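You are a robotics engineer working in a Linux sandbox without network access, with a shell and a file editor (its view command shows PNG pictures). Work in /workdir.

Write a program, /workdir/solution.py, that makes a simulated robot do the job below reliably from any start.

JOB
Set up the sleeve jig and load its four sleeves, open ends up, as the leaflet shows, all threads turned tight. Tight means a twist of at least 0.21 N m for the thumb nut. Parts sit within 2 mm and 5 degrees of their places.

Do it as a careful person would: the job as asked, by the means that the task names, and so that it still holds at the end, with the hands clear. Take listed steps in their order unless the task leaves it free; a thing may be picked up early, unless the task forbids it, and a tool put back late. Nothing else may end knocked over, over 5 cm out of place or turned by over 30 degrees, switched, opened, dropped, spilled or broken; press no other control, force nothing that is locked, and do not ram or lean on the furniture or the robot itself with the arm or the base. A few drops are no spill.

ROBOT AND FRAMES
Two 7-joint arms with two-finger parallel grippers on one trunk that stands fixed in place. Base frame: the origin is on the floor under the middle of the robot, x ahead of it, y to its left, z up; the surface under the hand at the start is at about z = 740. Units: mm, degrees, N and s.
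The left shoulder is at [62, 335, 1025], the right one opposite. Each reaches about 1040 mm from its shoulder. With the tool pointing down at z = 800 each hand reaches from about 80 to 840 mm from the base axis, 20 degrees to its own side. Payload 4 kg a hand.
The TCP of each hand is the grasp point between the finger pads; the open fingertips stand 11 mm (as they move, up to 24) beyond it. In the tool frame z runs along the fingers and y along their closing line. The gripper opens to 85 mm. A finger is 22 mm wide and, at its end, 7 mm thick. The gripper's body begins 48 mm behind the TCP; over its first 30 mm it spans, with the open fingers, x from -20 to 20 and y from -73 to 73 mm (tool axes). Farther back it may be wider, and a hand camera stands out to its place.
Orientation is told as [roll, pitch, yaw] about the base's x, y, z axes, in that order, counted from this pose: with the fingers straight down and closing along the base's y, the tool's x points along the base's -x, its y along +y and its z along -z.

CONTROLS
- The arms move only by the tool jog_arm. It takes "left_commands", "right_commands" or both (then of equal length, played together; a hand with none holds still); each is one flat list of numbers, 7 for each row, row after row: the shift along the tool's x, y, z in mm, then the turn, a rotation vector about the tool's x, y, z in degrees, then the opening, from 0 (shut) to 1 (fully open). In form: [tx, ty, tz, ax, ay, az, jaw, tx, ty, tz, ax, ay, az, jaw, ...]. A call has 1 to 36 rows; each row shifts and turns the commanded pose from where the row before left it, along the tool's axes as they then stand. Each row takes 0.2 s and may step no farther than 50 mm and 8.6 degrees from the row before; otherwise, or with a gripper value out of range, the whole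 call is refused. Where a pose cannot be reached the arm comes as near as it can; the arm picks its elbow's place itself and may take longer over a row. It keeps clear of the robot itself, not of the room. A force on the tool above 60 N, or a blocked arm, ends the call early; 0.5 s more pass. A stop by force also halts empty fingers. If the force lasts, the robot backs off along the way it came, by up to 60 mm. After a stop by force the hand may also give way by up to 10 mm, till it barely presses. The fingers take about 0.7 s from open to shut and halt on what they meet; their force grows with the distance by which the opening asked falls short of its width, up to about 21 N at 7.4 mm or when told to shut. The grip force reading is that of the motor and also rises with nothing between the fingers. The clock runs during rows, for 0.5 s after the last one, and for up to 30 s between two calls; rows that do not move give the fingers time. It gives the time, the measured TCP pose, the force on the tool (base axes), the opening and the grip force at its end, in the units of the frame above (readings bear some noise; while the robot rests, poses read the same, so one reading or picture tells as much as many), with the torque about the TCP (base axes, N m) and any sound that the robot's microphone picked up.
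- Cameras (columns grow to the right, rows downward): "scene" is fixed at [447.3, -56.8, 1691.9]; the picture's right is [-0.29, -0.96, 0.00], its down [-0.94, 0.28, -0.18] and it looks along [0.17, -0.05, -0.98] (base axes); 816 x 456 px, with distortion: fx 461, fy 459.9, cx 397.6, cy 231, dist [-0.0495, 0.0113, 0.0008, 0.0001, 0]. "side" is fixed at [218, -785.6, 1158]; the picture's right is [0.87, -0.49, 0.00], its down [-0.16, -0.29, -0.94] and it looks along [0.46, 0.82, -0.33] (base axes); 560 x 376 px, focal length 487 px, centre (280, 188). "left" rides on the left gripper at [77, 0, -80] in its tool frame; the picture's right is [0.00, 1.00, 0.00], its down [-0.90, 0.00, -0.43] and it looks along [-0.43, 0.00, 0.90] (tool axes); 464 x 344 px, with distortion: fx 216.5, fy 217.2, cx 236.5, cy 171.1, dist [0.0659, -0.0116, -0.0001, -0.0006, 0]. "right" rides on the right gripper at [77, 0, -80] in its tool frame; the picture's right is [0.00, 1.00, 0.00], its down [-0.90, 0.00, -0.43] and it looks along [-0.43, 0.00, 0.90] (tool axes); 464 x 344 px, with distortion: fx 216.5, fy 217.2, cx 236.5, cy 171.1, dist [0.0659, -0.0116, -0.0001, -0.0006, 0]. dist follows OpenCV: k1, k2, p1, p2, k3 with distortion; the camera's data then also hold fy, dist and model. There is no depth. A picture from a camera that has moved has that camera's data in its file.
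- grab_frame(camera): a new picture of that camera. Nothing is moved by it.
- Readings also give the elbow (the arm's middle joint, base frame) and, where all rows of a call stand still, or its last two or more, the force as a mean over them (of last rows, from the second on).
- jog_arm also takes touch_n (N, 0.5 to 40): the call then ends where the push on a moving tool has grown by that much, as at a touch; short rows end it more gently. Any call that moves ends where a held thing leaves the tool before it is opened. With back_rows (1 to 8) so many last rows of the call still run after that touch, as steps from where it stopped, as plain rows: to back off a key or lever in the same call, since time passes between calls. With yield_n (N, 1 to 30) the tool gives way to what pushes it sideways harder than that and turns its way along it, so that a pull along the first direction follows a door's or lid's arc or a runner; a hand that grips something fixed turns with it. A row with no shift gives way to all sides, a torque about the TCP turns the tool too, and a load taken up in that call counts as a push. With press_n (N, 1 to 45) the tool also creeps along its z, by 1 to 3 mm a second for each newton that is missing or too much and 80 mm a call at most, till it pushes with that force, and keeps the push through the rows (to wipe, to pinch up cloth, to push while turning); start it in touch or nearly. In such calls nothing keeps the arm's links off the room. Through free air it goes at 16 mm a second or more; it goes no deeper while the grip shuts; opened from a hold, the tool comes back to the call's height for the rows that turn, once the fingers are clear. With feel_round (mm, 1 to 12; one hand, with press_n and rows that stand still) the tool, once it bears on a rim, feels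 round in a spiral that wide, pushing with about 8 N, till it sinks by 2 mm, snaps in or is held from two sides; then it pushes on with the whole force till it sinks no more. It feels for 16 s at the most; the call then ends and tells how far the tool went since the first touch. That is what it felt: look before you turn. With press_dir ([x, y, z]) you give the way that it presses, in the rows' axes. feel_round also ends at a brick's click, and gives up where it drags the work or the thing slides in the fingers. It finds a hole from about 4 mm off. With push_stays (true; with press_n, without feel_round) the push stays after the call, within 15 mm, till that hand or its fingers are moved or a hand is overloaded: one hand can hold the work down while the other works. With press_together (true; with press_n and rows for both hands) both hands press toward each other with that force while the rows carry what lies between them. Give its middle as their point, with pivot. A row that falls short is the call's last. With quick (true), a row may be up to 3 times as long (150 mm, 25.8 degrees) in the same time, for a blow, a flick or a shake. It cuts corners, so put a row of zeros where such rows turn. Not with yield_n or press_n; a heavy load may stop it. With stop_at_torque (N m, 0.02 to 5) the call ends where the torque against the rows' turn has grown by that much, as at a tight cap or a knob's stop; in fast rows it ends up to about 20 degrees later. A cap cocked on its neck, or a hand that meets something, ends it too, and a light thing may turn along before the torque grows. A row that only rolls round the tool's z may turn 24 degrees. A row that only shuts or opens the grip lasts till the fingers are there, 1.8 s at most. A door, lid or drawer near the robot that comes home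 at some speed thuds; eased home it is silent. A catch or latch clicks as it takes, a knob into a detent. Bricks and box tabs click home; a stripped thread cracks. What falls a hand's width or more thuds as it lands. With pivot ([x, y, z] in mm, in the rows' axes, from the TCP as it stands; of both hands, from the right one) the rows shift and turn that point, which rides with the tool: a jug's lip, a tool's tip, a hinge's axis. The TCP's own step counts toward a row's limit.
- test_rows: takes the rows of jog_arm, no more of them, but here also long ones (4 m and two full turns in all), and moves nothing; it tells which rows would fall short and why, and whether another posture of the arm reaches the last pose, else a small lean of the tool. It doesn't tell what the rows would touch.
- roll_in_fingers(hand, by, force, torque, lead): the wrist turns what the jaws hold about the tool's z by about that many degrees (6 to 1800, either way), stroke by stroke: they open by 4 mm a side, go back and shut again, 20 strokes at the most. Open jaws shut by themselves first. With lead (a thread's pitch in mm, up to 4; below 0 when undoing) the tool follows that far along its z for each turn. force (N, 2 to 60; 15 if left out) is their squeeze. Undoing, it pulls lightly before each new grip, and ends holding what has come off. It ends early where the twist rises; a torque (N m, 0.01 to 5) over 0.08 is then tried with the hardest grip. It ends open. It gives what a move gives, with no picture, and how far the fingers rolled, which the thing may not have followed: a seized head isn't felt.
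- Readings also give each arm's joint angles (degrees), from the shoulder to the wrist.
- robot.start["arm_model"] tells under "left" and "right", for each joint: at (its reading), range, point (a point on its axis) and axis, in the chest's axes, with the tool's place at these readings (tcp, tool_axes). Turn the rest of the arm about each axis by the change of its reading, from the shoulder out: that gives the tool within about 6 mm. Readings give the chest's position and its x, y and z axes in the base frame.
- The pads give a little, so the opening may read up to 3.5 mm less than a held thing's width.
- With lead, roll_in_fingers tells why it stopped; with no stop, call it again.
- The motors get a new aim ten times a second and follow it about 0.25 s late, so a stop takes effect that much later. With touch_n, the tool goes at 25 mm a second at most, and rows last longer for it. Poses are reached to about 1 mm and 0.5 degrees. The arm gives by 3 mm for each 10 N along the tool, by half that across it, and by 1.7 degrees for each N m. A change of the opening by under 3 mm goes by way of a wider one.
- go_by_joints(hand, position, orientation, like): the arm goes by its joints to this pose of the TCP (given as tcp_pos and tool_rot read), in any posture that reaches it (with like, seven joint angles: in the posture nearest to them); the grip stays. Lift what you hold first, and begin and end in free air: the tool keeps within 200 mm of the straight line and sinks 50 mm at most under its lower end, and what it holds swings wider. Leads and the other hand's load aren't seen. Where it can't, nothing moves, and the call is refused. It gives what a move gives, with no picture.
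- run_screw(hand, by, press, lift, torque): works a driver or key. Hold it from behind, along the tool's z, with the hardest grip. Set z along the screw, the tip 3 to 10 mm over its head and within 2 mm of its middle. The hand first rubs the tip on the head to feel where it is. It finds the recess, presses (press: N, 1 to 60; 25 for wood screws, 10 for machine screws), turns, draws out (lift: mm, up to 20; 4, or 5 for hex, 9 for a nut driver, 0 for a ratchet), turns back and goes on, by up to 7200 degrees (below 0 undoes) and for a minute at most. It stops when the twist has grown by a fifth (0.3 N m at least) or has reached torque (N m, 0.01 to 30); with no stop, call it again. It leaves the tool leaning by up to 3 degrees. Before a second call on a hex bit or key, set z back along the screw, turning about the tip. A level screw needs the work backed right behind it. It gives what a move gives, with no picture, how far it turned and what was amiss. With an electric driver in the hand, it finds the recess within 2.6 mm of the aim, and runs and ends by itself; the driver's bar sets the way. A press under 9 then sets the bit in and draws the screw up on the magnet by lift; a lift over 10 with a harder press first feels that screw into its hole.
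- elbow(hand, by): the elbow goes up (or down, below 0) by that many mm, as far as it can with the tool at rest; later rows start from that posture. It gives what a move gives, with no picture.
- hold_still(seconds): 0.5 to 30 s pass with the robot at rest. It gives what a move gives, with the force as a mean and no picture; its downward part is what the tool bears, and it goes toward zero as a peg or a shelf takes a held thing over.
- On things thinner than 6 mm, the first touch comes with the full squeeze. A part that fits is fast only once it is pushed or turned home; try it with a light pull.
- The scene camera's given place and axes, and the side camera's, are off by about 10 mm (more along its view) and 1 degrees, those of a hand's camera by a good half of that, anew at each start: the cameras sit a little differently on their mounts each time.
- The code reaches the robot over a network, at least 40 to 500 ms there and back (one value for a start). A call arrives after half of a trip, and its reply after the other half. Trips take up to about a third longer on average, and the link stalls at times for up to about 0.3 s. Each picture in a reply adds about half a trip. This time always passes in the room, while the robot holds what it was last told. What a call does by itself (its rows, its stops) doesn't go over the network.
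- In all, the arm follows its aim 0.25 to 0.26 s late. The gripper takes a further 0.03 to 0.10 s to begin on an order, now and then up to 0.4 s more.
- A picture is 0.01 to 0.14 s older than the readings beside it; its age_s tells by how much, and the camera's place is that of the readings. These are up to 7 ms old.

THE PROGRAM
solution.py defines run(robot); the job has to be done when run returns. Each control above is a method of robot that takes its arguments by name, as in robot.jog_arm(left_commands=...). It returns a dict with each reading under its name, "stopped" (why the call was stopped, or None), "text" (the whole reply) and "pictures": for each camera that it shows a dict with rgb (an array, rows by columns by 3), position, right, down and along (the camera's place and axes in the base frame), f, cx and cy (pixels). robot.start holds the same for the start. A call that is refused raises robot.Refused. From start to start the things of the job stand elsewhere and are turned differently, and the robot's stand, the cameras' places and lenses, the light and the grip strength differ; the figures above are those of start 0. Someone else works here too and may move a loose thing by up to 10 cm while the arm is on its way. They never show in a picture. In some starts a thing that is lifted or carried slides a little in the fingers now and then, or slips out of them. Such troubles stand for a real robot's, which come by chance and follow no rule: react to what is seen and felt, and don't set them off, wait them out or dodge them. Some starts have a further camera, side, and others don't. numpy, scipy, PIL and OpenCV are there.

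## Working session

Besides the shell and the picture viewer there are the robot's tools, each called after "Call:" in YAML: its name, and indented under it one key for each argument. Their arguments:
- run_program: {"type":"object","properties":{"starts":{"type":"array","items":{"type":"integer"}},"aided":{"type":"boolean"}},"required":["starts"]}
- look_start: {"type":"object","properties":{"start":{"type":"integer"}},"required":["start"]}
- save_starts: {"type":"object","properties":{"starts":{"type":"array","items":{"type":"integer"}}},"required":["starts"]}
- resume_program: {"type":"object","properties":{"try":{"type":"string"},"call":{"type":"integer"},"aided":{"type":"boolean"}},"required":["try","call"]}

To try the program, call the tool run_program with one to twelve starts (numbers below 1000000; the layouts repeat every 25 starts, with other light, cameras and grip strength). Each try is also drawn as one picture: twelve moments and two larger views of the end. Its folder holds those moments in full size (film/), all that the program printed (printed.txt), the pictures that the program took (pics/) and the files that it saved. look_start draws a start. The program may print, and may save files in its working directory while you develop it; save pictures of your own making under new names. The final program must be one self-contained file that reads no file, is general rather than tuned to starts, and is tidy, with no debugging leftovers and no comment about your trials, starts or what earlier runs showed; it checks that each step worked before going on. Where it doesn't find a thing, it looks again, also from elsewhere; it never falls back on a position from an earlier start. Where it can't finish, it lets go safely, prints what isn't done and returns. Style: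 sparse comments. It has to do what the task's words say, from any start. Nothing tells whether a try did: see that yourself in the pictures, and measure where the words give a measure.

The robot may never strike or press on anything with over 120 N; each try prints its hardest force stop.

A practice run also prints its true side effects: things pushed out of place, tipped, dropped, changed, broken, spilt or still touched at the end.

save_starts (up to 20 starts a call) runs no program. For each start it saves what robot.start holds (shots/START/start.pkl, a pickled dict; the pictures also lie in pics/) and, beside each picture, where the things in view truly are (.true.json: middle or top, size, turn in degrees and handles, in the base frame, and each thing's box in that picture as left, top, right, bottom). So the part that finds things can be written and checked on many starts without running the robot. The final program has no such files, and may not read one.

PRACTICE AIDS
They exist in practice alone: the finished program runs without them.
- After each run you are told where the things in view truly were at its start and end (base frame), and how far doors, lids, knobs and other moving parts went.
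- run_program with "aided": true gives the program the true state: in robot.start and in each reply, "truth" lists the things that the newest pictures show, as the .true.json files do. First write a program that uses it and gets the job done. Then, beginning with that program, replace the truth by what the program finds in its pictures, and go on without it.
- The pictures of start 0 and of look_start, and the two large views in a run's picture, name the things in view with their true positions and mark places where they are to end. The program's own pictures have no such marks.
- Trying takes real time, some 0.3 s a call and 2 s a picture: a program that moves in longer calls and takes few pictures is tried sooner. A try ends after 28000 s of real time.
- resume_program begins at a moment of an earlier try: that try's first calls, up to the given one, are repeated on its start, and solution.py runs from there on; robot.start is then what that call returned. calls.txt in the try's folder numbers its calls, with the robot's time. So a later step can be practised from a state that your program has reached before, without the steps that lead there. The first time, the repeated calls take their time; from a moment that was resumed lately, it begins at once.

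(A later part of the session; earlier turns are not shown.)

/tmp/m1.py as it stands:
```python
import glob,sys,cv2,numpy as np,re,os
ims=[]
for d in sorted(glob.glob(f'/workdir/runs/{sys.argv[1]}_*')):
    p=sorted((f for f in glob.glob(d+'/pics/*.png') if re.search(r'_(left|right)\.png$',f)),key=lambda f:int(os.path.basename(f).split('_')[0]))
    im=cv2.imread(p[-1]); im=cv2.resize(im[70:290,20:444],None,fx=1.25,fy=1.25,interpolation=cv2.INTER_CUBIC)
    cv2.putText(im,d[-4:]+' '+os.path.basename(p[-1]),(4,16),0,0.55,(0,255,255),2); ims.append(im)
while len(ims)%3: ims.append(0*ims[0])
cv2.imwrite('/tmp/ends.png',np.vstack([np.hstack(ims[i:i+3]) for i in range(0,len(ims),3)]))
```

View /tmp/ends.png

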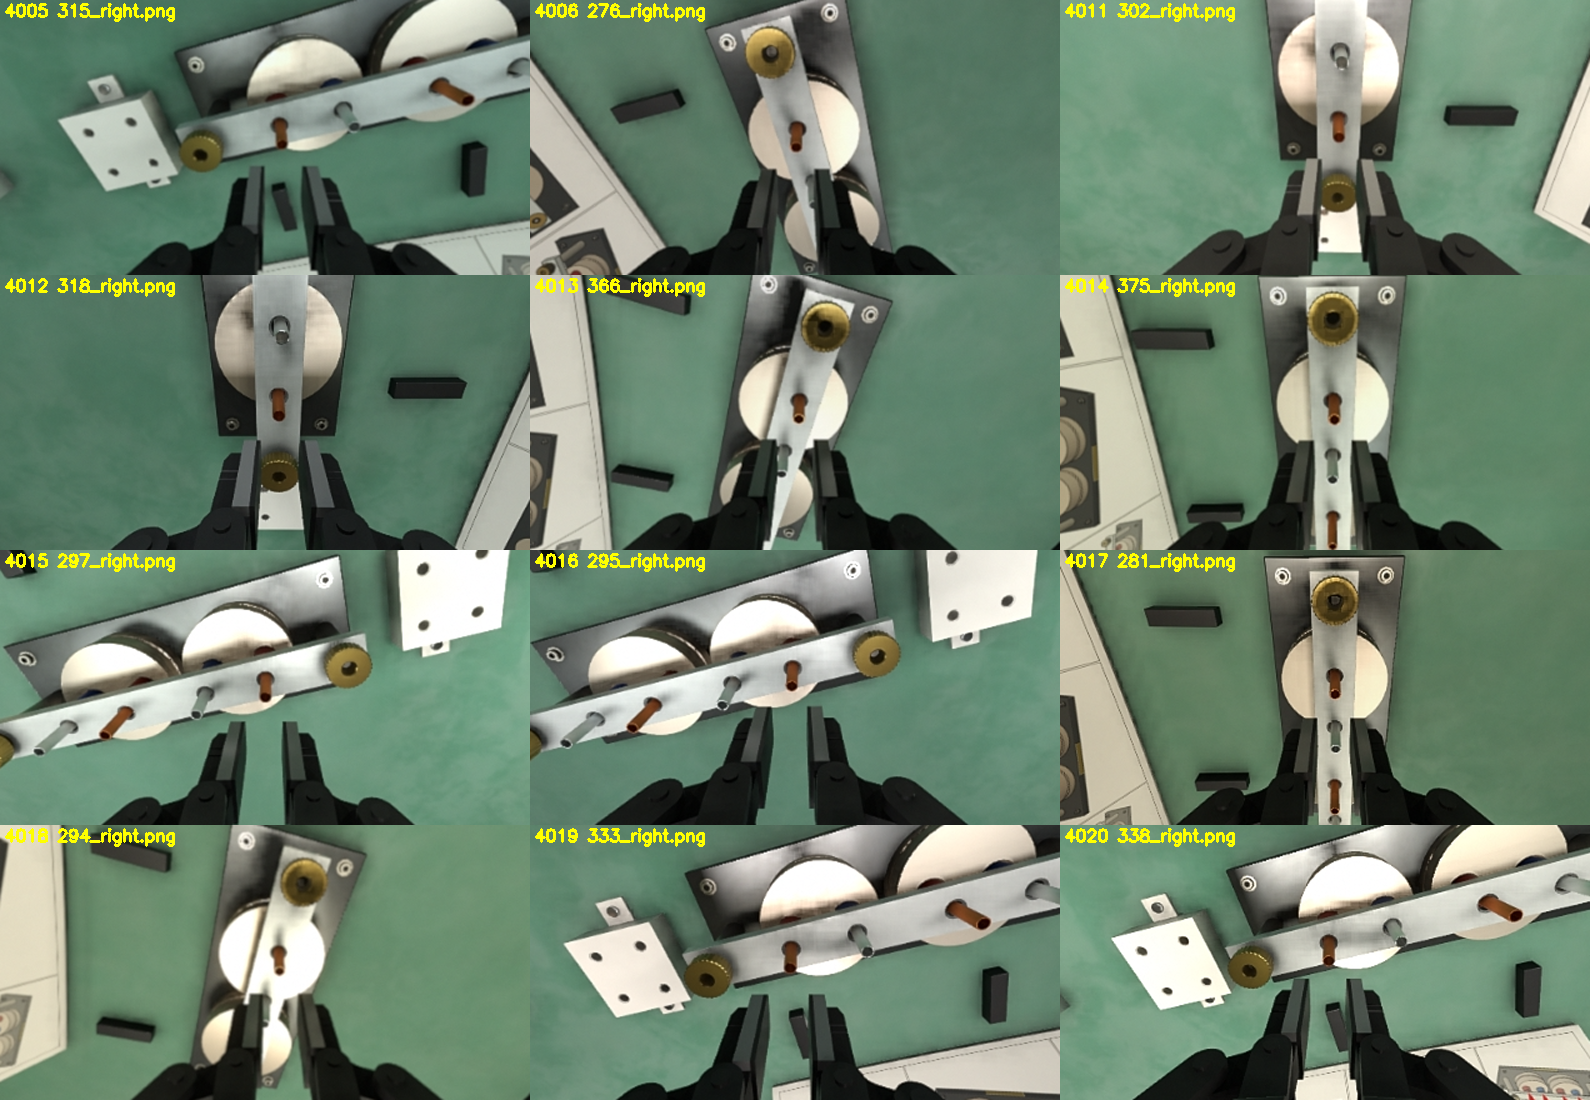

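View /tmp/nuts_4014.png

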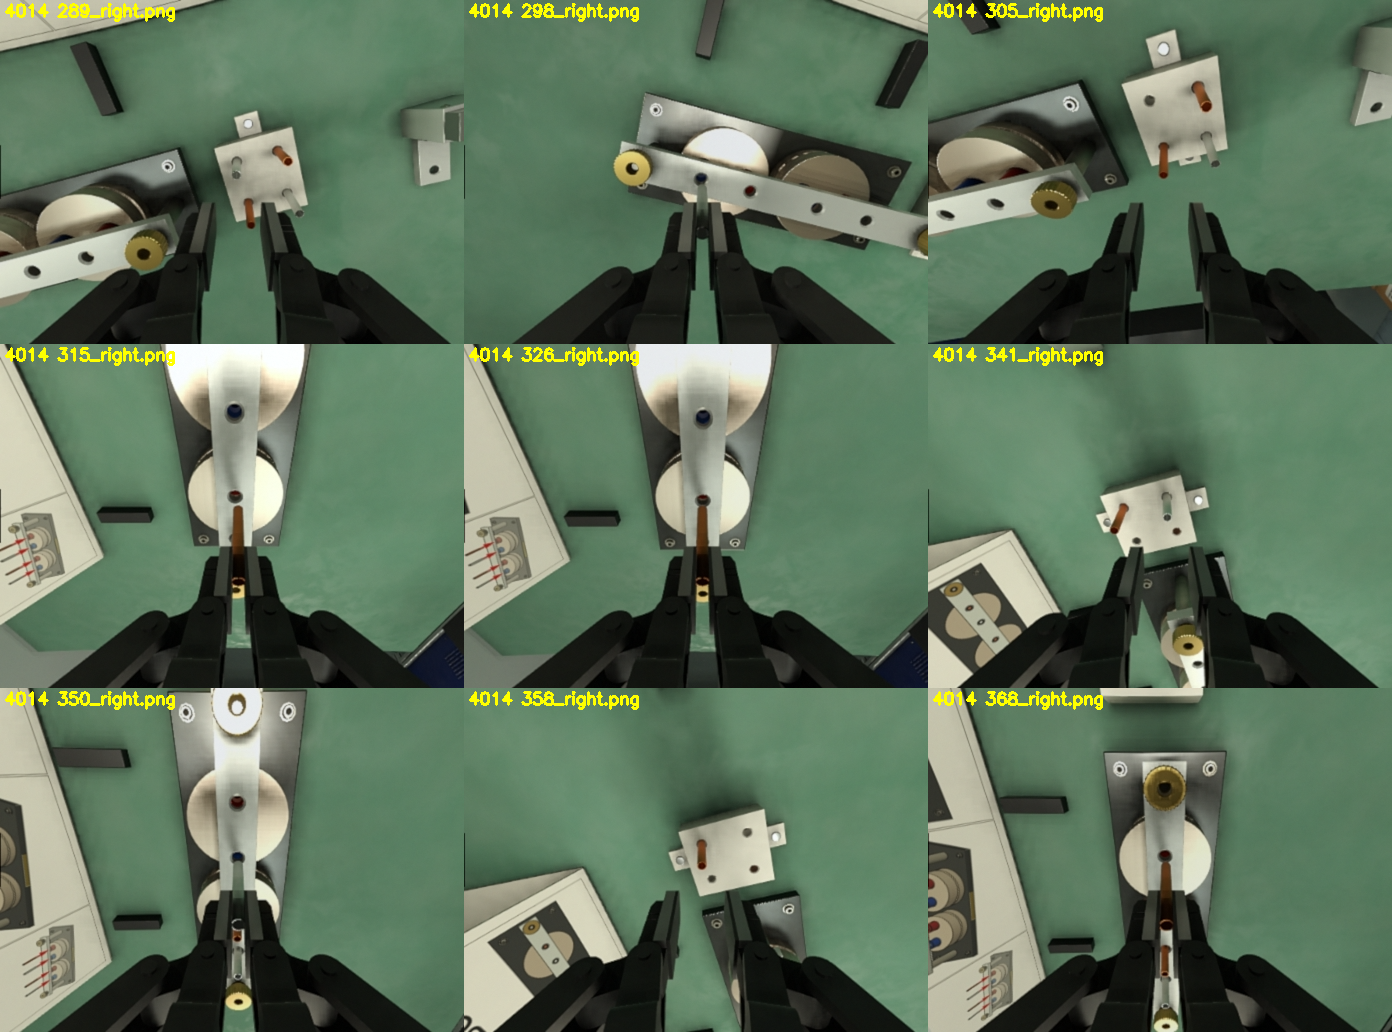

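View /tmp/nuts_4020.png

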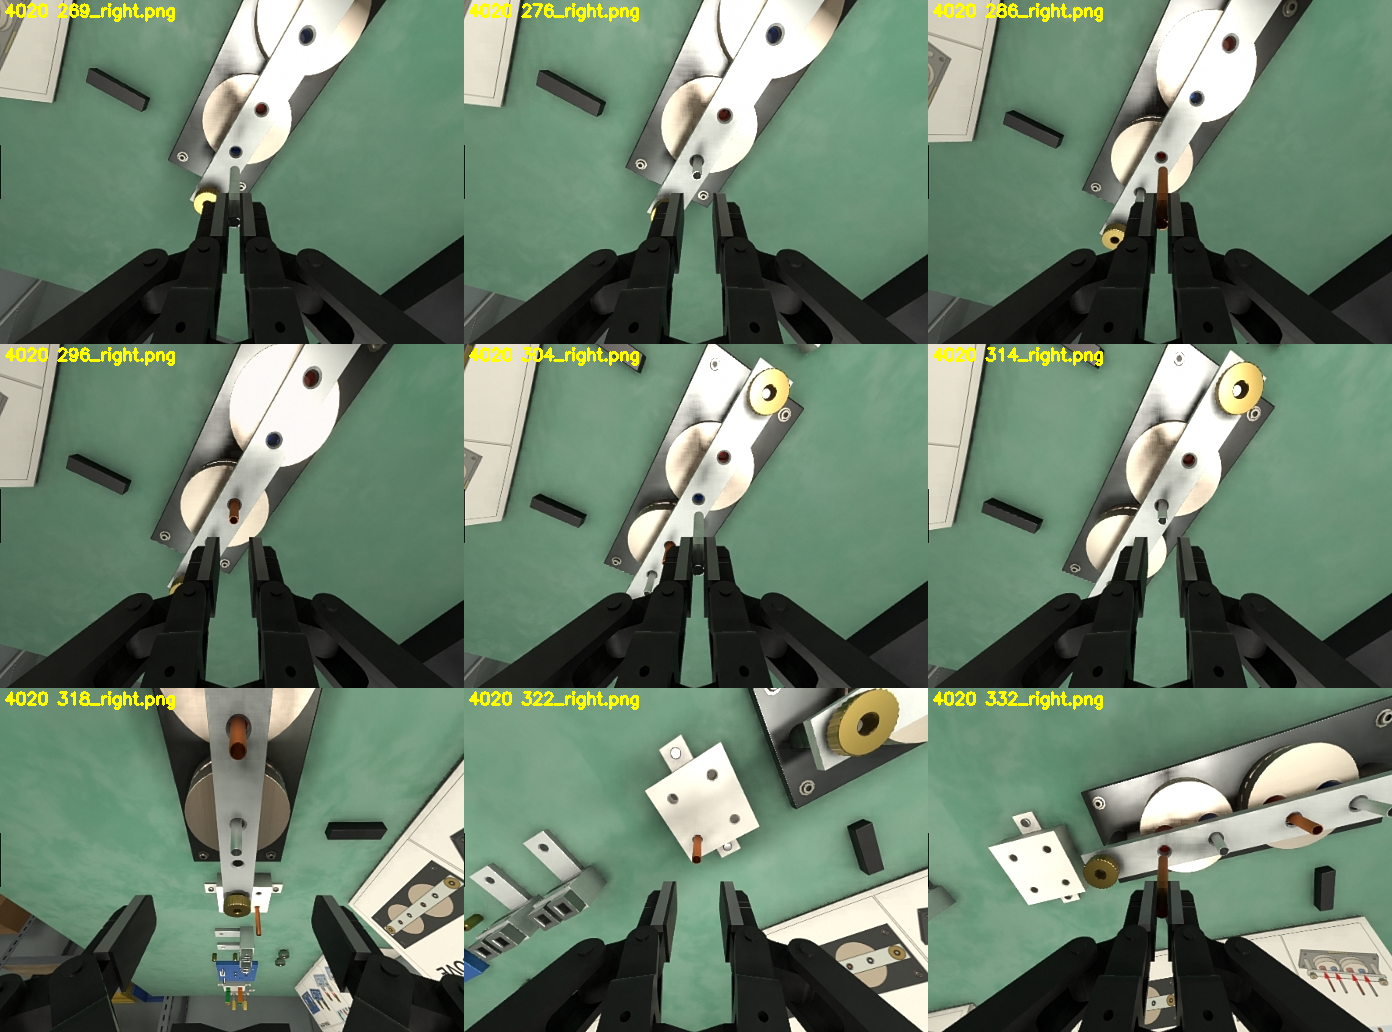

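Call:
run_program:
  starts: [4021,51230,62411,73592,84773,95954,107135,118316,129497,140678,151859,163040]

```text
start 4021: the program ran to its end; ended at 750 s after 243 calls; force stops 0; side effects: none; picture: runs/031_start4021/film.png
truly, at the start (base frame, mm): blue nest middle [438.0, 188.0, 753.0], turned 68.0 degrees; aluminium sleeve middle [543.0, -415.0, 778.0], turned 90.0 degrees; red nest middle [433.0, -211.0, 753.0], turned -172.0 degrees; copper sleeve middle [543.0, -375.0, 778.0], turned 90.0 degrees; blue nest middle [743.0, -138.0, 753.0], turned 131.0 degrees; aluminium sleeve middle [587.0, -375.0, 778.0], turned 90.0 degrees; red nest middle [589.0, 92.0, 753.0], turned -143.0 degrees; copper sleeve middle [587.0, -415.0, 778.0], turned 90.0 degrees; guide bridge middle [690.0, -170.0, 759.0], turned -90.0 degrees; thumb nut middle [638.0, -122.0, 748.0], turned 152.0 degrees; thumb nut middle [745.0, -222.0, 748.0], turned 65.0 degrees; gripper body middle [548.0, -565.0, 769.0], turned -90.0 degrees
truly, at the end (base frame, mm): blue nest middle [555.0, -95.0, 786.0], turned 38.0 degrees; aluminium sleeve middle [554.0, -200.0, 813.0], turned 120.0 degrees; red nest middle [555.0, -244.0, 786.0], turned 174.0 degrees; copper sleeve middle [556.0, -140.0, 813.0], turned 120.0 degrees; blue nest middle [555.0, -200.0, 786.0], turned 131.0 degrees; aluminium sleeve middle [555.0, -95.0, 813.0], turned 121.0 degrees; red nest middle [555.0, -140.0, 786.0], turned -158.0 degrees; copper sleeve middle [555.0, -243.0, 813.0], turned 105.0 degrees; guide bridge middle [555.0, -169.0, 814.0], turned -90.0 degrees; thumb nut middle [555.0, -42.0, 827.0], turned -31.0 degrees; thumb nut middle [555.0, -298.0, 827.0], turned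 -105.0 degrees; gripper body middle [548.0, -565.0, 769.0], turned -90.0 degrees; gripper body middle [548.0, -645.0, 769.0], turned -90.0 degrees; centring bush middle [495.0, -710.0, 749.0], turned 90.0 degrees; centring bush middle [550.0, -710.0, 749.0], turned 90.0 degrees
The jig is set up and loaded.

start 51230: the program ran to its end; ended at 808 s after 262 calls; force stops 0; side effects: none; picture: runs/031_start51230/film.png
truly, at the start (base frame, mm): blue nest middle [522.0, -7.0, 753.0], turned 126.0 degrees; aluminium sleeve middle [593.0, -465.0, 778.0], turned 90.0 degrees; red nest middle [473.0, -88.0, 753.0], turned 47.0 degrees; copper sleeve middle [593.0, -425.0, 778.0], turned 90.0 degrees; blue nest middle [741.0, -39.0, 753.0], turned -60.0 degrees; aluminium sleeve middle [637.0, -425.0, 778.0], turned 90.0 degrees; red nest middle [503.0, -160.0, 753.0], turned -32.0 degrees; copper sleeve middle [637.0, -465.0, 778.0], turned 90.0 degrees; guide bridge middle [740.0, -220.0, 759.0], turned -90.0 degrees; thumb nut middle [672.0, 129.0, 748.0], turned -106.0 degrees; thumb nut middle [573.0, -3.0, 748.0], turned -68.0 degrees
truly, at the end (base frame, mm): blue nest middle [605.0, -146.0, 786.0], turned 111.0 degrees; aluminium sleeve middle [605.0, -250.0, 813.0], turned 105.0 degrees; red nest middle [605.0, -190.0, 786.0], turned 36.0 degrees; copper sleeve middle [606.0, -190.0, 813.0], turned 120.0 degrees; blue nest middle [605.0, -250.0, 786.0], turned -75.0 degrees; aluminium sleeve middle [606.0, -146.0, 813.0], turned 120.0 degrees; red nest middle [605.0, -294.0, 786.0], turned -46.0 degrees; copper sleeve middle [604.0, -294.0, 813.0], turned 105.0 degrees; guide bridge middle [605.0, -221.0, 814.0],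 turned -90.0 degrees; thumb nut middle [605.0, -92.0, 827.0], turned -156.0 degrees; thumb nut middle [605.0, -348.0, 827.0], turned -164.0 degrees; gripper body middle [598.0, -615.0, 769.0], turned -90.0 degrees
thumb nut 128 mm right of the middle: the fingers missed the thumb nut
The jig is set up and loaded.

start 62411: the program ran to its end; ended at 735 s after 244 calls; force stops 0; side effects: none; picture: runs/031_start62411/film.png
truly, at the start (base frame, mm): blue nest middle [488.0, 111.0, 753.0], turned -124.0 degrees; aluminium sleeve middle [593.0, -265.0, 778.0], turned 90.0 degrees; red nest middle [596.0, 159.0, 753.0], turned 6.0 degrees; copper sleeve middle [593.0, -225.0, 778.0], turned 90.0 degrees; blue nest middle [692.0, 259.0, 753.0], turned -134.0 degrees; aluminium sleeve middle [637.0, -225.0, 778.0], turned 90.0 degrees; red nest middle [688.0, -7.0, 753.0], turned -23.0 degrees; copper sleeve middle [637.0, -265.0, 778.0], turned 90.0 degrees; guide bridge middle [762.0, -105.0, 758.0], turned -92.0 degrees; thumb nut middle [358.0, 172.0, 748.0], turned -77.0 degrees; thumb nut middle [643.0, 213.0, 748.0], turned -179.0 degrees
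truly, at the end (base frame, mm): blue nest middle [605.0, -50.0, 786.0], turned -139.0 degrees; aluminium sleeve middle [606.0, -50.0, 813.0], turned 105.0 degrees; red nest middle [605.0, 10.0, 786.0], turned -8.0 degrees; copper sleeve middle [605.0, 11.0, 813.0], turned 104.0 degrees; blue nest middle [605.0, 54.0, 786.0], turned -150.0 degrees; aluminium sleeve middle [605.0, 54.0, 813.0], turned 120.0 degrees; red nest middle [605.0, -94.0, 786.0], turned -23.0 degrees; copper sleeve middle [605.0, -94.0, 813.0], turned 105.0 degrees; guide bridge middle [605.0, -19.0, 814.0], turned -90.0 degrees; thumb nut middle [605.0, -148.0, 827.0], turned 114.0 degrees; thumb nut middle [605.0, 108.0, 827.0], turned 117.0 degrees; centring bush middle [545.0, -560.0, 749.0], turned 90.0 degrees; gripper body middle [598.0, -415.0, 769.0], turned -90.0 degrees; gripper body middle [598.0, -495.0, 769.0], turned -90.0 degrees; centring bush middle [600.0, -560.0, 749.0], turned 90.0 degrees
The jig is set up and loaded.

start 73592: the program ran to its end; ended at 714 s after 229 calls; force stops 0; side effects: none; picture: runs/031_start73592/film.png
truly, at the start (base frame, mm): blue nest middle [534.0, 20.0, 753.0], turned -23.0 degrees; aluminium sleeve middle [593.0, -415.0, 778.0], turned 90.0 degrees; red nest middle [490.0, -29.0, 753.0], turned 17.0 degrees; copper sleeve middle [593.0, -375.0, 778.0], turned 90.0 degrees; blue nest middle [473.0, 92.0, 753.0], turned 92.0 degrees; aluminium sleeve middle [637.0, -375.0, 778.0], turned 90.0 degrees; red nest middle [675.0, 51.0, 753.0], turned 125.0 degrees; copper sleeve middle [637.0, -415.0, 778.0], turned 90.0 degrees; guide bridge middle [770.0, -155.0, 759.0], turned -91.0 degrees; thumb nut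 middle [693.0, 115.0, 748.0], turned 159.0 degrees; thumb nut middle [459.0, -138.0, 748.0], turned 23.0 degrees
truly, at the end (base frame, mm): blue nest middle [605.0, -200.0, 786.0], turned -53.0 degrees; aluminium sleeve middle [605.0, -200.0, 813.0], turned 105.0 degrees; red nest middle [605.0, -244.0, 786.0], turned -13.0 degrees; copper sleeve middle [605.0, -140.0, 813.0], turned 120.0 degrees; blue nest middle [605.0, -96.0, 786.0], turned 78.0 degrees; aluminium sleeve middle [605.0, -96.0, 813.0], turned 120.0 degrees; red nest middle [605.0, -140.0, 786.0], turned 110.0 degrees; copper sleeve middle [606.0, -244.0, 813.0], turned 105.0 degrees; guide bridge middle [606.0, -169.0, 814.0], turned -90.0 degrees; thumb nut middle [605.0, -42.0, 827.0], turned 109.0 degrees; thumb nut middle [605.0, -298.0, 827.0], turned -115.0 degrees; gripper body middle [598.0, -565.0, 769.0], turned -90.0 degrees; gripper body middle [598.0, -645.0, 769.0], turned -90.0 degrees; centring bush middle [545.0, -710.0, 749.0], turned 90.0 degrees
The jig is set up and loaded.

start 84773: the program ran to its end; ended at 726 s after 256 calls; force stops 0; side effects: none; picture: runs/031_start84773/film.png
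truly, at the start (base frame, mm): blue nest middle [739.0, -127.0, 753.0], turned 148.0 degrees; aluminium sleeve middle [543.0, -315.0, 778.0], turned 90.0 degrees; red nest middle [332.0, 133.0, 753.0], turned 3.0 degrees; copper sleeve middle [543.0, -275.0, 778.0], turned 90.0 degrees; blue nest middle [485.0, 288.0, 753.0], turned -146.0 degrees; aluminium sleeve middle [587.0, -275.0, 778.0], turned 90.0 degrees; red nest middle [737.0, 134.0, 753.0], turned -33.0 degrees; copper sleeve middle [587.0, -315.0, 778.0], turned 90.0 degrees; guide bridge middle [690.0, -70.0, 759.0], turned -90.0 degrees; thumb nut middle [622.0, 125.0, 748.0], turned 70.0 degrees; thumb nut middle [388.0, -37.0, 748.0], turned 151.0 degrees
truly, at the end (base frame, mm): blue nest middle [555.0, -100.0, 786.0], turned 165.0 degrees; aluminium sleeve middle [554.0, -100.0, 813.0], turned 120.0 degrees; red nest middle [555.0, -144.0, 786.0], turned -57.0 degrees; copper sleeve middle [554.0, -40.0, 813.0], turned 121.0 degrees; blue nest middle [555.0, 4.0, 786.0], turned -175.0 degrees; aluminium sleeve middle [555.0, 4.0, 813.0], turned 120.0 degrees; red nest middle [555.0, -40.0, 786.0], turned -32.0 degrees; copper sleeve middle [555.0, -144.0, 813.0], turned 105.0 degrees; guide bridge middle [554.0, -70.0, 814.0], turned -90.0 degrees; thumb nut middle [555.0, 58.0, 827.0], turned 7.0 degrees; thumb nut middle [555.0, -198.0, 827.0], turned -3.0 degrees; gripper body middle [548.0, -465.0, 769.0], turned -90.0 degrees; centring bush middle [495.0, -610.0, 749.0], turned 90.0 degrees; gripper body middle [548.0, -545.0, 769.0], turned -90.0 degrees; centring bush middle [550.0, -610.0, 749.0], turned 90.0 degrees
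The jig is set up and loaded.

start 95954: the program ran to its end; ended at 750 s after 240 calls; force stops 0; side effects: none; picture: runs/031_start95954/film.png
truly, at the start (base frame, mm): blue nest middle [787.0, -147.0, 753.0], turned -136.0 degrees; aluminium sleeve middle [593.0, -465.0, 778.0], turned 90.0 degrees; red nest middle [724.0, 8.0, 753.0], turned -164.0 degrees; copper sleeve middle [593.0, -425.0, 778.0], turned 90.0 degrees; blue nest middle [746.0, 119.0, 753.0], turned 82.0 degrees; aluminium sleeve middle [637.0, -425.0, 778.0], turned 90.0 degrees; red nest middle [606.0, -18.0, 753.0], turned 52.0 degrees; copper sleeve middle [637.0, -465.0, 778.0], turned 90.0 degrees; guide bridge middle [740.0, -220.0, 759.0], turned -90.0 degrees; thumb nut middle [486.0, -55.0, 748.0], turned 8.0 degrees; thumb nut middle [468.0, -137.0, 748.0], turned 107.0 degrees
truly, at the end (base frame, mm): blue nest middle [605.0, -250.0, 786.0], turned -136.0 degrees; aluminium sleeve middle [606.0, -249.0, 813.0], turned 120.0 degrees; red nest middle [605.0, -190.0, 786.0], turned -131.0 degrees; copper sleeve middle [605.0, -190.0, 813.0], turned 120.0 degrees; blue nest middle [605.0, -146.0, 786.0], turned 21.0 degrees; aluminium sleeve middle [605.0, -147.0, 813.0], turned 120.0 degrees; red nest middle [605.0, -294.0, 786.0], turned 7.0 degrees; copper sleeve middle [605.0, -294.0, 813.0], turned 105.0 degrees; guide bridge middle [605.0, -220.0, 814.0], turned -90.0 degrees; thumb nut middle [605.0, -92.0, 827.0], turned -100.0 degrees; thumb nut middle [605.0, -348.0, 827.0], turned -91.0 degrees; gripper body middle [598.0, -615.0, 769.0], turned -90.0 degrees
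The jig is set up and loaded.

start 107135: the program ran to its end; ended at 1079 s after 411 calls; force stops 0; side effects: none; picture: runs/031_start107135/film.png
truly, at the start (base frame, mm): blue nest middle [342.0, -98.0, 753.0], turned -51.0 degrees; aluminium sleeve middle [543.0, -415.0, 778.0], turned 90.0 degrees; red nest middle [679.0, 158.0, 753.0], turned -69.0 degrees; copper sleeve middle [543.0, -375.0, 778.0], turned 90.0 degrees; blue nest middle [730.0, 153.0, 753.0], turned -123.0 degrees; aluminium sleeve middle [587.0, -375.0, 778.0], turned 90.0 degrees; red nest middle [459.0, -56.0, 753.0], turned 60.0 degrees; copper sleeve middle [587.0, -415.0, 778.0], turned 90.0 degrees; guide bridge middle [696.0, -244.0, 758.0], turned -84.0 degrees; thumb nut middle [635.0, 84.0, 748.0], turned 146.0 degrees; thumb nut middle [444.0, -188.0, 748.0], turned 155.0 degrees; gripper body middle [548.0, -565.0, 769.0], turned -90.0 degrees; leaflet middle [864.0, -69.0, 873.0], turned -92.0 degrees
truly, at the end (base frame, mm): blue nest middle [555.0, -95.0, 786.0], turned -46.0 degrees; aluminium sleeve middle [556.0, -199.0, 813.0], turned 120.0 degrees; red nest middle [555.0, -140.0, 786.0], turned -99.0 degrees; copper sleeve middle [555.0, -140.0, 813.0], turned 120.0 degrees; blue nest middle [555.0, -200.0, 786.0], turned -56.0 degrees; aluminium sleeve middle [555.0, -95.0, 813.0], turned 120.0 degrees; red nest middle [555.0, -244.0, 786.0], turned 46.0 degrees; copper sleeve middle [554.0, -244.0, 813.0], turned 105.0 degrees; guide bridge middle [555.0, -169.0, 814.0], turned -90.0 degrees; thumb nut middle [555.0, -42.0, 827.0], turned 40.0 degrees; thumb nut middle [555.0, -298.0, 827.0], turned -15.0 degrees; gripper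 body middle [548.0, -565.0, 769.0], turned -90.0 degrees; gripper body middle [548.0, -645.0, 769.0], turned -90.0 degrees; centring bush middle [495.0, -710.0, 749.0], turned 90.0 degrees; centring bush middle [550.0, -710.0, 749.0], turned 90.0 degrees
blue nest 74 mm left of the middle: the blue nest slipped out of the fingers
blue nest 74 mm left of the middle: the blue nest slipped out of the fingers
blue nest 74 mm left of the middle: the blue nest is not seated
blue nest 30 mm right of the middle: the blue nest slipped out of the fingers
blue nest 74 mm left of the middle: the blue nest slipped out of the fingers
The jig is set up and loaded.

start 118316: the program ran to its end; ended at 1018 s after 366 calls; force stops 0; side effects: none; picture: runs/031_start118316/film.png
truly, at the start (base frame, mm): blue nest middle [741.0, 143.0, 753.0], turned 116.0 degrees; aluminium sleeve middle [643.0, -315.0, 778.0], turned 90.0 degrees; red nest middle [559.0, -52.0, 753.0], turned 93.0 degrees; copper sleeve middle [643.0, -275.0, 778.0], turned 90.0 degrees; blue nest middle [664.0, 168.0, 753.0], turned 129.0 degrees; aluminium sleeve middle [687.0, -275.0, 778.0], turned 90.0 degrees; red nest middle [482.0, 61.0, 753.0], turned -105.0 degrees; copper sleeve middle [687.0, -315.0, 778.0], turned 90.0 degrees; guide bridge middle [797.0, -69.0, 759.0], turned -83.0 degrees; thumb nut middle [468.0, 128.0, 748.0], turned -65.0 degrees; thumb nut middle [499.0, -29.0, 748.0], turned 101.0 degrees
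truly, at the end (base frame, mm): blue nest middle [655.0, -100.0, 786.0], turned 56.0 degrees; aluminium sleeve middle [655.0, -100.0, 813.0], turned 105.0 degrees; red nest middle [655.0, -40.0, 786.0], turned 33.0 degrees; copper sleeve middle [654.0, -40.0, 813.0], turned 136.0 degrees; blue nest middle [655.0, 4.0, 786.0], turned 113.0 degrees; aluminium sleeve middle [655.0, 4.0, 813.0], turned 15.0 degrees; red nest middle [655.0, -144.0, 786.0], turned 1.0 degrees; copper sleeve middle [655.0, -144.0, 813.0], turned 105.0 degrees; guide bridge middle [655.0, -71.0, 814.0], turned -90.0 degrees; thumb nut middle [655.0, 58.0, 827.0], turned -158.0 degrees; thumb nut middle [655.0, -198.0, 827.0], turned -48.0 degrees; centring bush middle [595.0, -610.0, 749.0], turned 90.0 degrees; gripper body middle [648.0, -465.0, 769.0], turned -90.0 degrees; gripper body middle [648.0, -545.0, 769.0], turned -90.0 degrees; centring bush middle [650.0, -610.0, 749.0], turned 90.0 degrees
red nest 30 mm left of the middle: the red nest slipped out of the fingers
red nest 30 mm left of the middle: the red nest is not seated
red nest 30 mm left of the middle: the red nest slipped out of the fingers
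red nest 30 mm left of the middle: the red nest slipped out of the fingers
red nest 74 mm right of the middle: the red nest slipped out of the fingers
The jig is set up and loaded.

start 129497: the program ran to its end; ended at 734 s after 266 calls; force stops 0; side effects: none; picture: runs/031_start129497/film.png
truly, at the start (base frame, mm): blue nest middle [430.0, -64.0, 753.0], turned 165.0 degrees; aluminium sleeve middle [593.0, -315.0, 778.0], turned 90.0 degrees; red nest middle [499.0, -118.0, 753.0], turned -129.0 degrees; copper sleeve middle [593.0, -275.0, 778.0], turned 90.0 degrees; blue nest middle [687.0, 157.0, 753.0], turned 139.0 degrees; aluminium sleeve middle [637.0, -275.0, 778.0], turned 90.0 degrees; red nest middle [695.0, -54.0, 753.0], turned 57.0 degrees; copper sleeve middle [637.0, -315.0, 778.0], turned 90.0 degrees; guide bridge middle [740.0, -70.0, 759.0], turned -90.0 degrees; thumb nut middle [465.0, 15.0, 748.0], turned -118.0 degrees; thumb nut middle [669.0, 207.0, 748.0], turned -70.0 degrees; gripper body middle [598.0, -465.0, 769.0], turned -90.0 degrees
truly, at the end (base frame, mm): blue nest middle [605.0, -100.0, 786.0], turned -170.0 degrees; aluminium sleeve middle [605.0, -100.0, 813.0], turned 105.0 degrees; red nest middle [605.0, -144.0, 786.0], turned -113.0 degrees; copper sleeve middle [605.0, -41.0, 813.0], turned 105.0 degrees; blue nest middle [605.0, 4.0, 786.0], turned 125.0 degrees; aluminium sleeve middle [605.0, 4.0, 813.0], turned 120.0 degrees; red nest middle [605.0, -40.0, 786.0], turned 41.0 degrees; copper sleeve middle [605.0, -143.0, 813.0], turned 105.0 degrees; guide bridge middle [605.0, -70.0, 814.0], turned -90.0 degrees; thumb nut middle [605.0, -198.0, 827.0], turned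 90.0 degrees; thumb nut middle [605.0, 58.0, 827.0], turned -137.0 degrees; gripper body middle [598.0, -465.0, 769.0], turned -90.0 degrees; centring bush middle [545.0, -610.0, 749.0], turned 90.0 degrees; gripper body middle [598.0, -545.0, 769.0], turned -90.0 degrees; centring bush middle [600.0, -610.0, 749.0], turned 90.0 degrees
The jig is set up and loaded.

start 140678: the program ran to its end; ended at 729 s after 254 calls; force stops 0; side effects: none; picture: runs/031_start140678/film.png
truly, at the start (base frame, mm): blue nest middle [661.0, 79.0, 753.0], turned -100.0 degrees; aluminium sleeve middle [643.0, -415.0, 778.0], turned 90.0 degrees; red nest middle [841.0, 2.0, 753.0], turned 49.0 degrees; copper sleeve middle [643.0, -375.0, 778.0], turned 90.0 degrees; blue nest middle [721.0, 40.0, 753.0], turned 33.0 degrees; aluminium sleeve middle [687.0, -375.0, 778.0], turned 90.0 degrees; red nest middle [668.0, 31.0, 753.0], turned -135.0 degrees; copper sleeve middle [687.0, -415.0, 778.0], turned 90.0 degrees; guide bridge middle [789.0, -154.0, 759.0], turned -92.0 degrees; thumb nut middle [611.0, 42.0, 748.0], turned 104.0 degrees; thumb nut middle [519.0, -202.0, 748.0], turned 98.0 degrees
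truly, at the end (base frame, mm): blue nest middle [655.0, -96.0, 786.0], turned -116.0 degrees; aluminium sleeve middle [655.0, -200.0, 813.0], turned 105.0 degrees; red nest middle [655.0, -244.0, 786.0], turned 11.0 degrees; copper sleeve middle [655.0, -139.0, 813.0], turned 105.0 degrees; blue nest middle [655.0, -200.0, 786.0], turned 18.0 degrees; aluminium sleeve middle [655.0, -96.0, 813.0], turned 120.0 degrees; red nest middle [655.0, -139.0, 786.0], turned -149.0 degrees; copper sleeve middle [655.0, -244.0, 813.0], turned 104.0 degrees; guide bridge middle [655.0, -169.0, 814.0], turned -90.0 degrees; thumb nut middle [655.0, -42.0, 827.0], turned -21.0 degrees; thumb nut middle [655.0, -298.0, 827.0], turned 78.0 degrees; gripper body middle [648.0, -565.0, 769.0], turned -90.0 degrees
red nest 74 mm right of the middle: the fingers missed the red nest
The jig is set up and loaded.

start 151859: the program ran to its end; ended at 795 s after 270 calls; force stops 0; side effects: none; picture: runs/031_start151859/film.png
truly, at the start (base frame, mm): blue nest middle [614.0, 179.0, 753.0], turned -80.0 degrees; aluminium sleeve middle [593.0, -365.0, 778.0], turned 90.0 degrees; red nest middle [681.0, -18.0, 753.0], turned -83.0 degrees; copper sleeve middle [593.0, -325.0, 778.0], turned 90.0 degrees; blue nest middle [505.0, -6.0, 753.0], turned 86.0 degrees; aluminium sleeve middle [637.0, -325.0, 778.0], turned 90.0 degrees; red nest middle [674.0, 68.0, 753.0], turned -61.0 degrees; copper sleeve middle [637.0, -365.0, 778.0], turned 90.0 degrees; guide bridge middle [740.0, -102.0, 759.0], turned -86.0 degrees; thumb nut middle [697.0, 170.0, 748.0], turned -37.0 degrees; thumb nut middle [537.0, 254.0, 748.0], turned 105.0 degrees
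truly, at the end (base frame, mm): blue nest middle [605.0, -46.0, 786.0], turned -95.0 degrees; aluminium sleeve middle [605.0, -149.0, 813.0], turned 105.0 degrees; red nest middle [605.0, -194.0, 786.0], turned -81.0 degrees; copper sleeve middle [604.0, -90.0, 813.0], turned 120.0 degrees; blue nest middle [605.0, -150.0, 786.0], turned -3.0 degrees; aluminium sleeve middle [605.0, -45.0, 813.0], turned 120.0 degrees; red nest middle [605.0, -90.0, 786.0], turned -75.0 degrees; copper sleeve middle [605.0, -193.0, 813.0], turned 105.0 degrees; guide bridge middle [605.0, -119.0, 814.0], turned -90.0 degrees; thumb nut middle [605.0, -248.0, 827.0], turned 140.0 degrees; thumb nut middle [605.0, 8.0, 827.0], turned 40.0 degrees; gripper body middle [598.0, -515.0, 769.0], turned -90.0 degrees; centring bush middle [545.0, -660.0, 749.0], turned 90.0 degrees; gripper body middle [598.0, -595.0, 769.0], turned -90.0 degrees; centring bush middle [600.0, -660.0, 749.0], turned 90.0 degrees
blue nest 74 mm left of the middle: the blue nest is not as it was seen
The jig is set up and loaded.

start 163040: the program ran to its end; ended at 822 s after 264 calls; force stops 0; side effects: none; picture: runs/031_start163040/film.png
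truly, at the start (base frame, mm): blue nest middle [514.0, -119.0, 753.0], turned -69.0 degrees; aluminium sleeve middle [593.0, -315.0, 778.0], turned 90.0 degrees; red nest middle [706.0, 122.0, 753.0], turned -51.0 degrees; copper sleeve middle [593.0, -275.0, 778.0], turned 90.0 degrees; blue nest middle [685.0, -128.0, 753.0], turned -122.0 degrees; aluminium sleeve middle [637.0, -275.0, 778.0], turned 90.0 degrees; red nest middle [465.0, 107.0, 753.0], turned 79.0 degrees; copper sleeve middle [637.0, -315.0, 778.0], turned 90.0 degrees; guide bridge middle [739.0, -53.0, 759.0], turned -90.0 degrees; thumb nut middle [468.0, -6.0, 748.0], turned 127.0 degrees; thumb nut middle [659.0, 128.0, 748.0], turned -91.0 degrees; gripper body middle [598.0, -465.0, 769.0], turned -90.0 degrees; gripper body middle [598.0, -545.0, 769.0], turned -90.0 degrees
truly, at the end (base frame, mm): blue nest middle [605.0, 4.0, 786.0], turned -53.0 degrees; aluminium sleeve middle [605.0, -100.0, 813.0], turned 105.0 degrees; red nest middle [605.0, -144.0, 786.0], turned -66.0 degrees; copper sleeve middle [606.0, -40.0, 813.0], turned 120.0 degrees; blue nest middle [605.0, -100.0, 786.0], turned -123.0 degrees; aluminium sleeve middle [606.0, 4.0, 813.0], turned 120.0 degrees; red nest middle [605.0, -40.0, 786.0], turned 78.0 degrees; copper sleeve middle [605.0, -144.0, 813.0], turned 105.0 degrees; guide bridge middle [605.0, -71.0, 814.0], turned -90.0 degrees; thumb nut middle [605.0, -198.0, 827.0], turned -26.0 degrees; thumb nut middle [605.0, 58.0, 827.0], turned -139.0 degrees; gripper body middle [598.0, -465.0, 769.0], turned -90.0 degrees; centring bush middle [545.0, -610.0, 749.0], turned 90.0 degrees; gripper body middle [598.0, -545.0, 769.0], turned -90.0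 degrees; centring bush middle [600.0, -610.0, 749.0], turned 90.0 degrees
The jig is set up and loaded.
```

```bash
cd /workdir; cmp solution.py runs/031_start163040/solution.py && echo "same as tried"; sed -i "s/d\[-4:\]/d.split('start')[-1]/" /tmp/m1.py; python3 /tmp/m1.py 031; for k in "slipped out" "fingers missed" "not seated" "not as it was seen" "Not done"; do echo "$k: $(cat runs/029_*/printed.txt runs/030_*/printed.txt runs/031_*/printed.txt | grep -c "$k") events in $(grep -l "$k" runs/029_*/printed.txt runs/030_*/printed.txt runs/031_*/printed.txt | wc -l) tries"; done; cat runs/029_*/printed.txt runs/030_*/printed.txt runs/031_*/printed.txt | sed 's/.*: //' | sort | uniq -c; echo; grep -n "^import\|^from\|#" solution.py
```

```text
same as tried
slipped out: 16 events in 7 tries
fingers missed: 5 events in 5 tries
not seated: 2 events in 2 tries
not as it was seen: 1 events in 1 tries
Not done: 0 events in 0 tries
     36 The jig is set up and loaded.
      1 the blue nest is not as it was seen
      1 the blue nest is not seated
      9 the blue nest slipped out of the fingers
      1 the fingers missed the blue nest
      3 the fingers missed the red nest
      1 the fingers missed the thumb nut
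      1 the red nest is not seated
      4 the red nest slipped out of the fingers
      3 the thumb nut slipped out of the fingers

2:import contextlib
3:import copy
4:import functools
5:import itertools
7:import cv2
8:import numpy as np
9:from scipy.ndimage import map_coordinates
10:from scipy.optimize import least_squares, minimize
11:from scipy.spatial.transform import Rotation
139:# Shapes, in mm. The jig's origin is midway between the discs' top faces; its y runs to the left.
1075:    # The camera cannot tell the part's distance, so the fit keeps to shifts across the line of sight.
```

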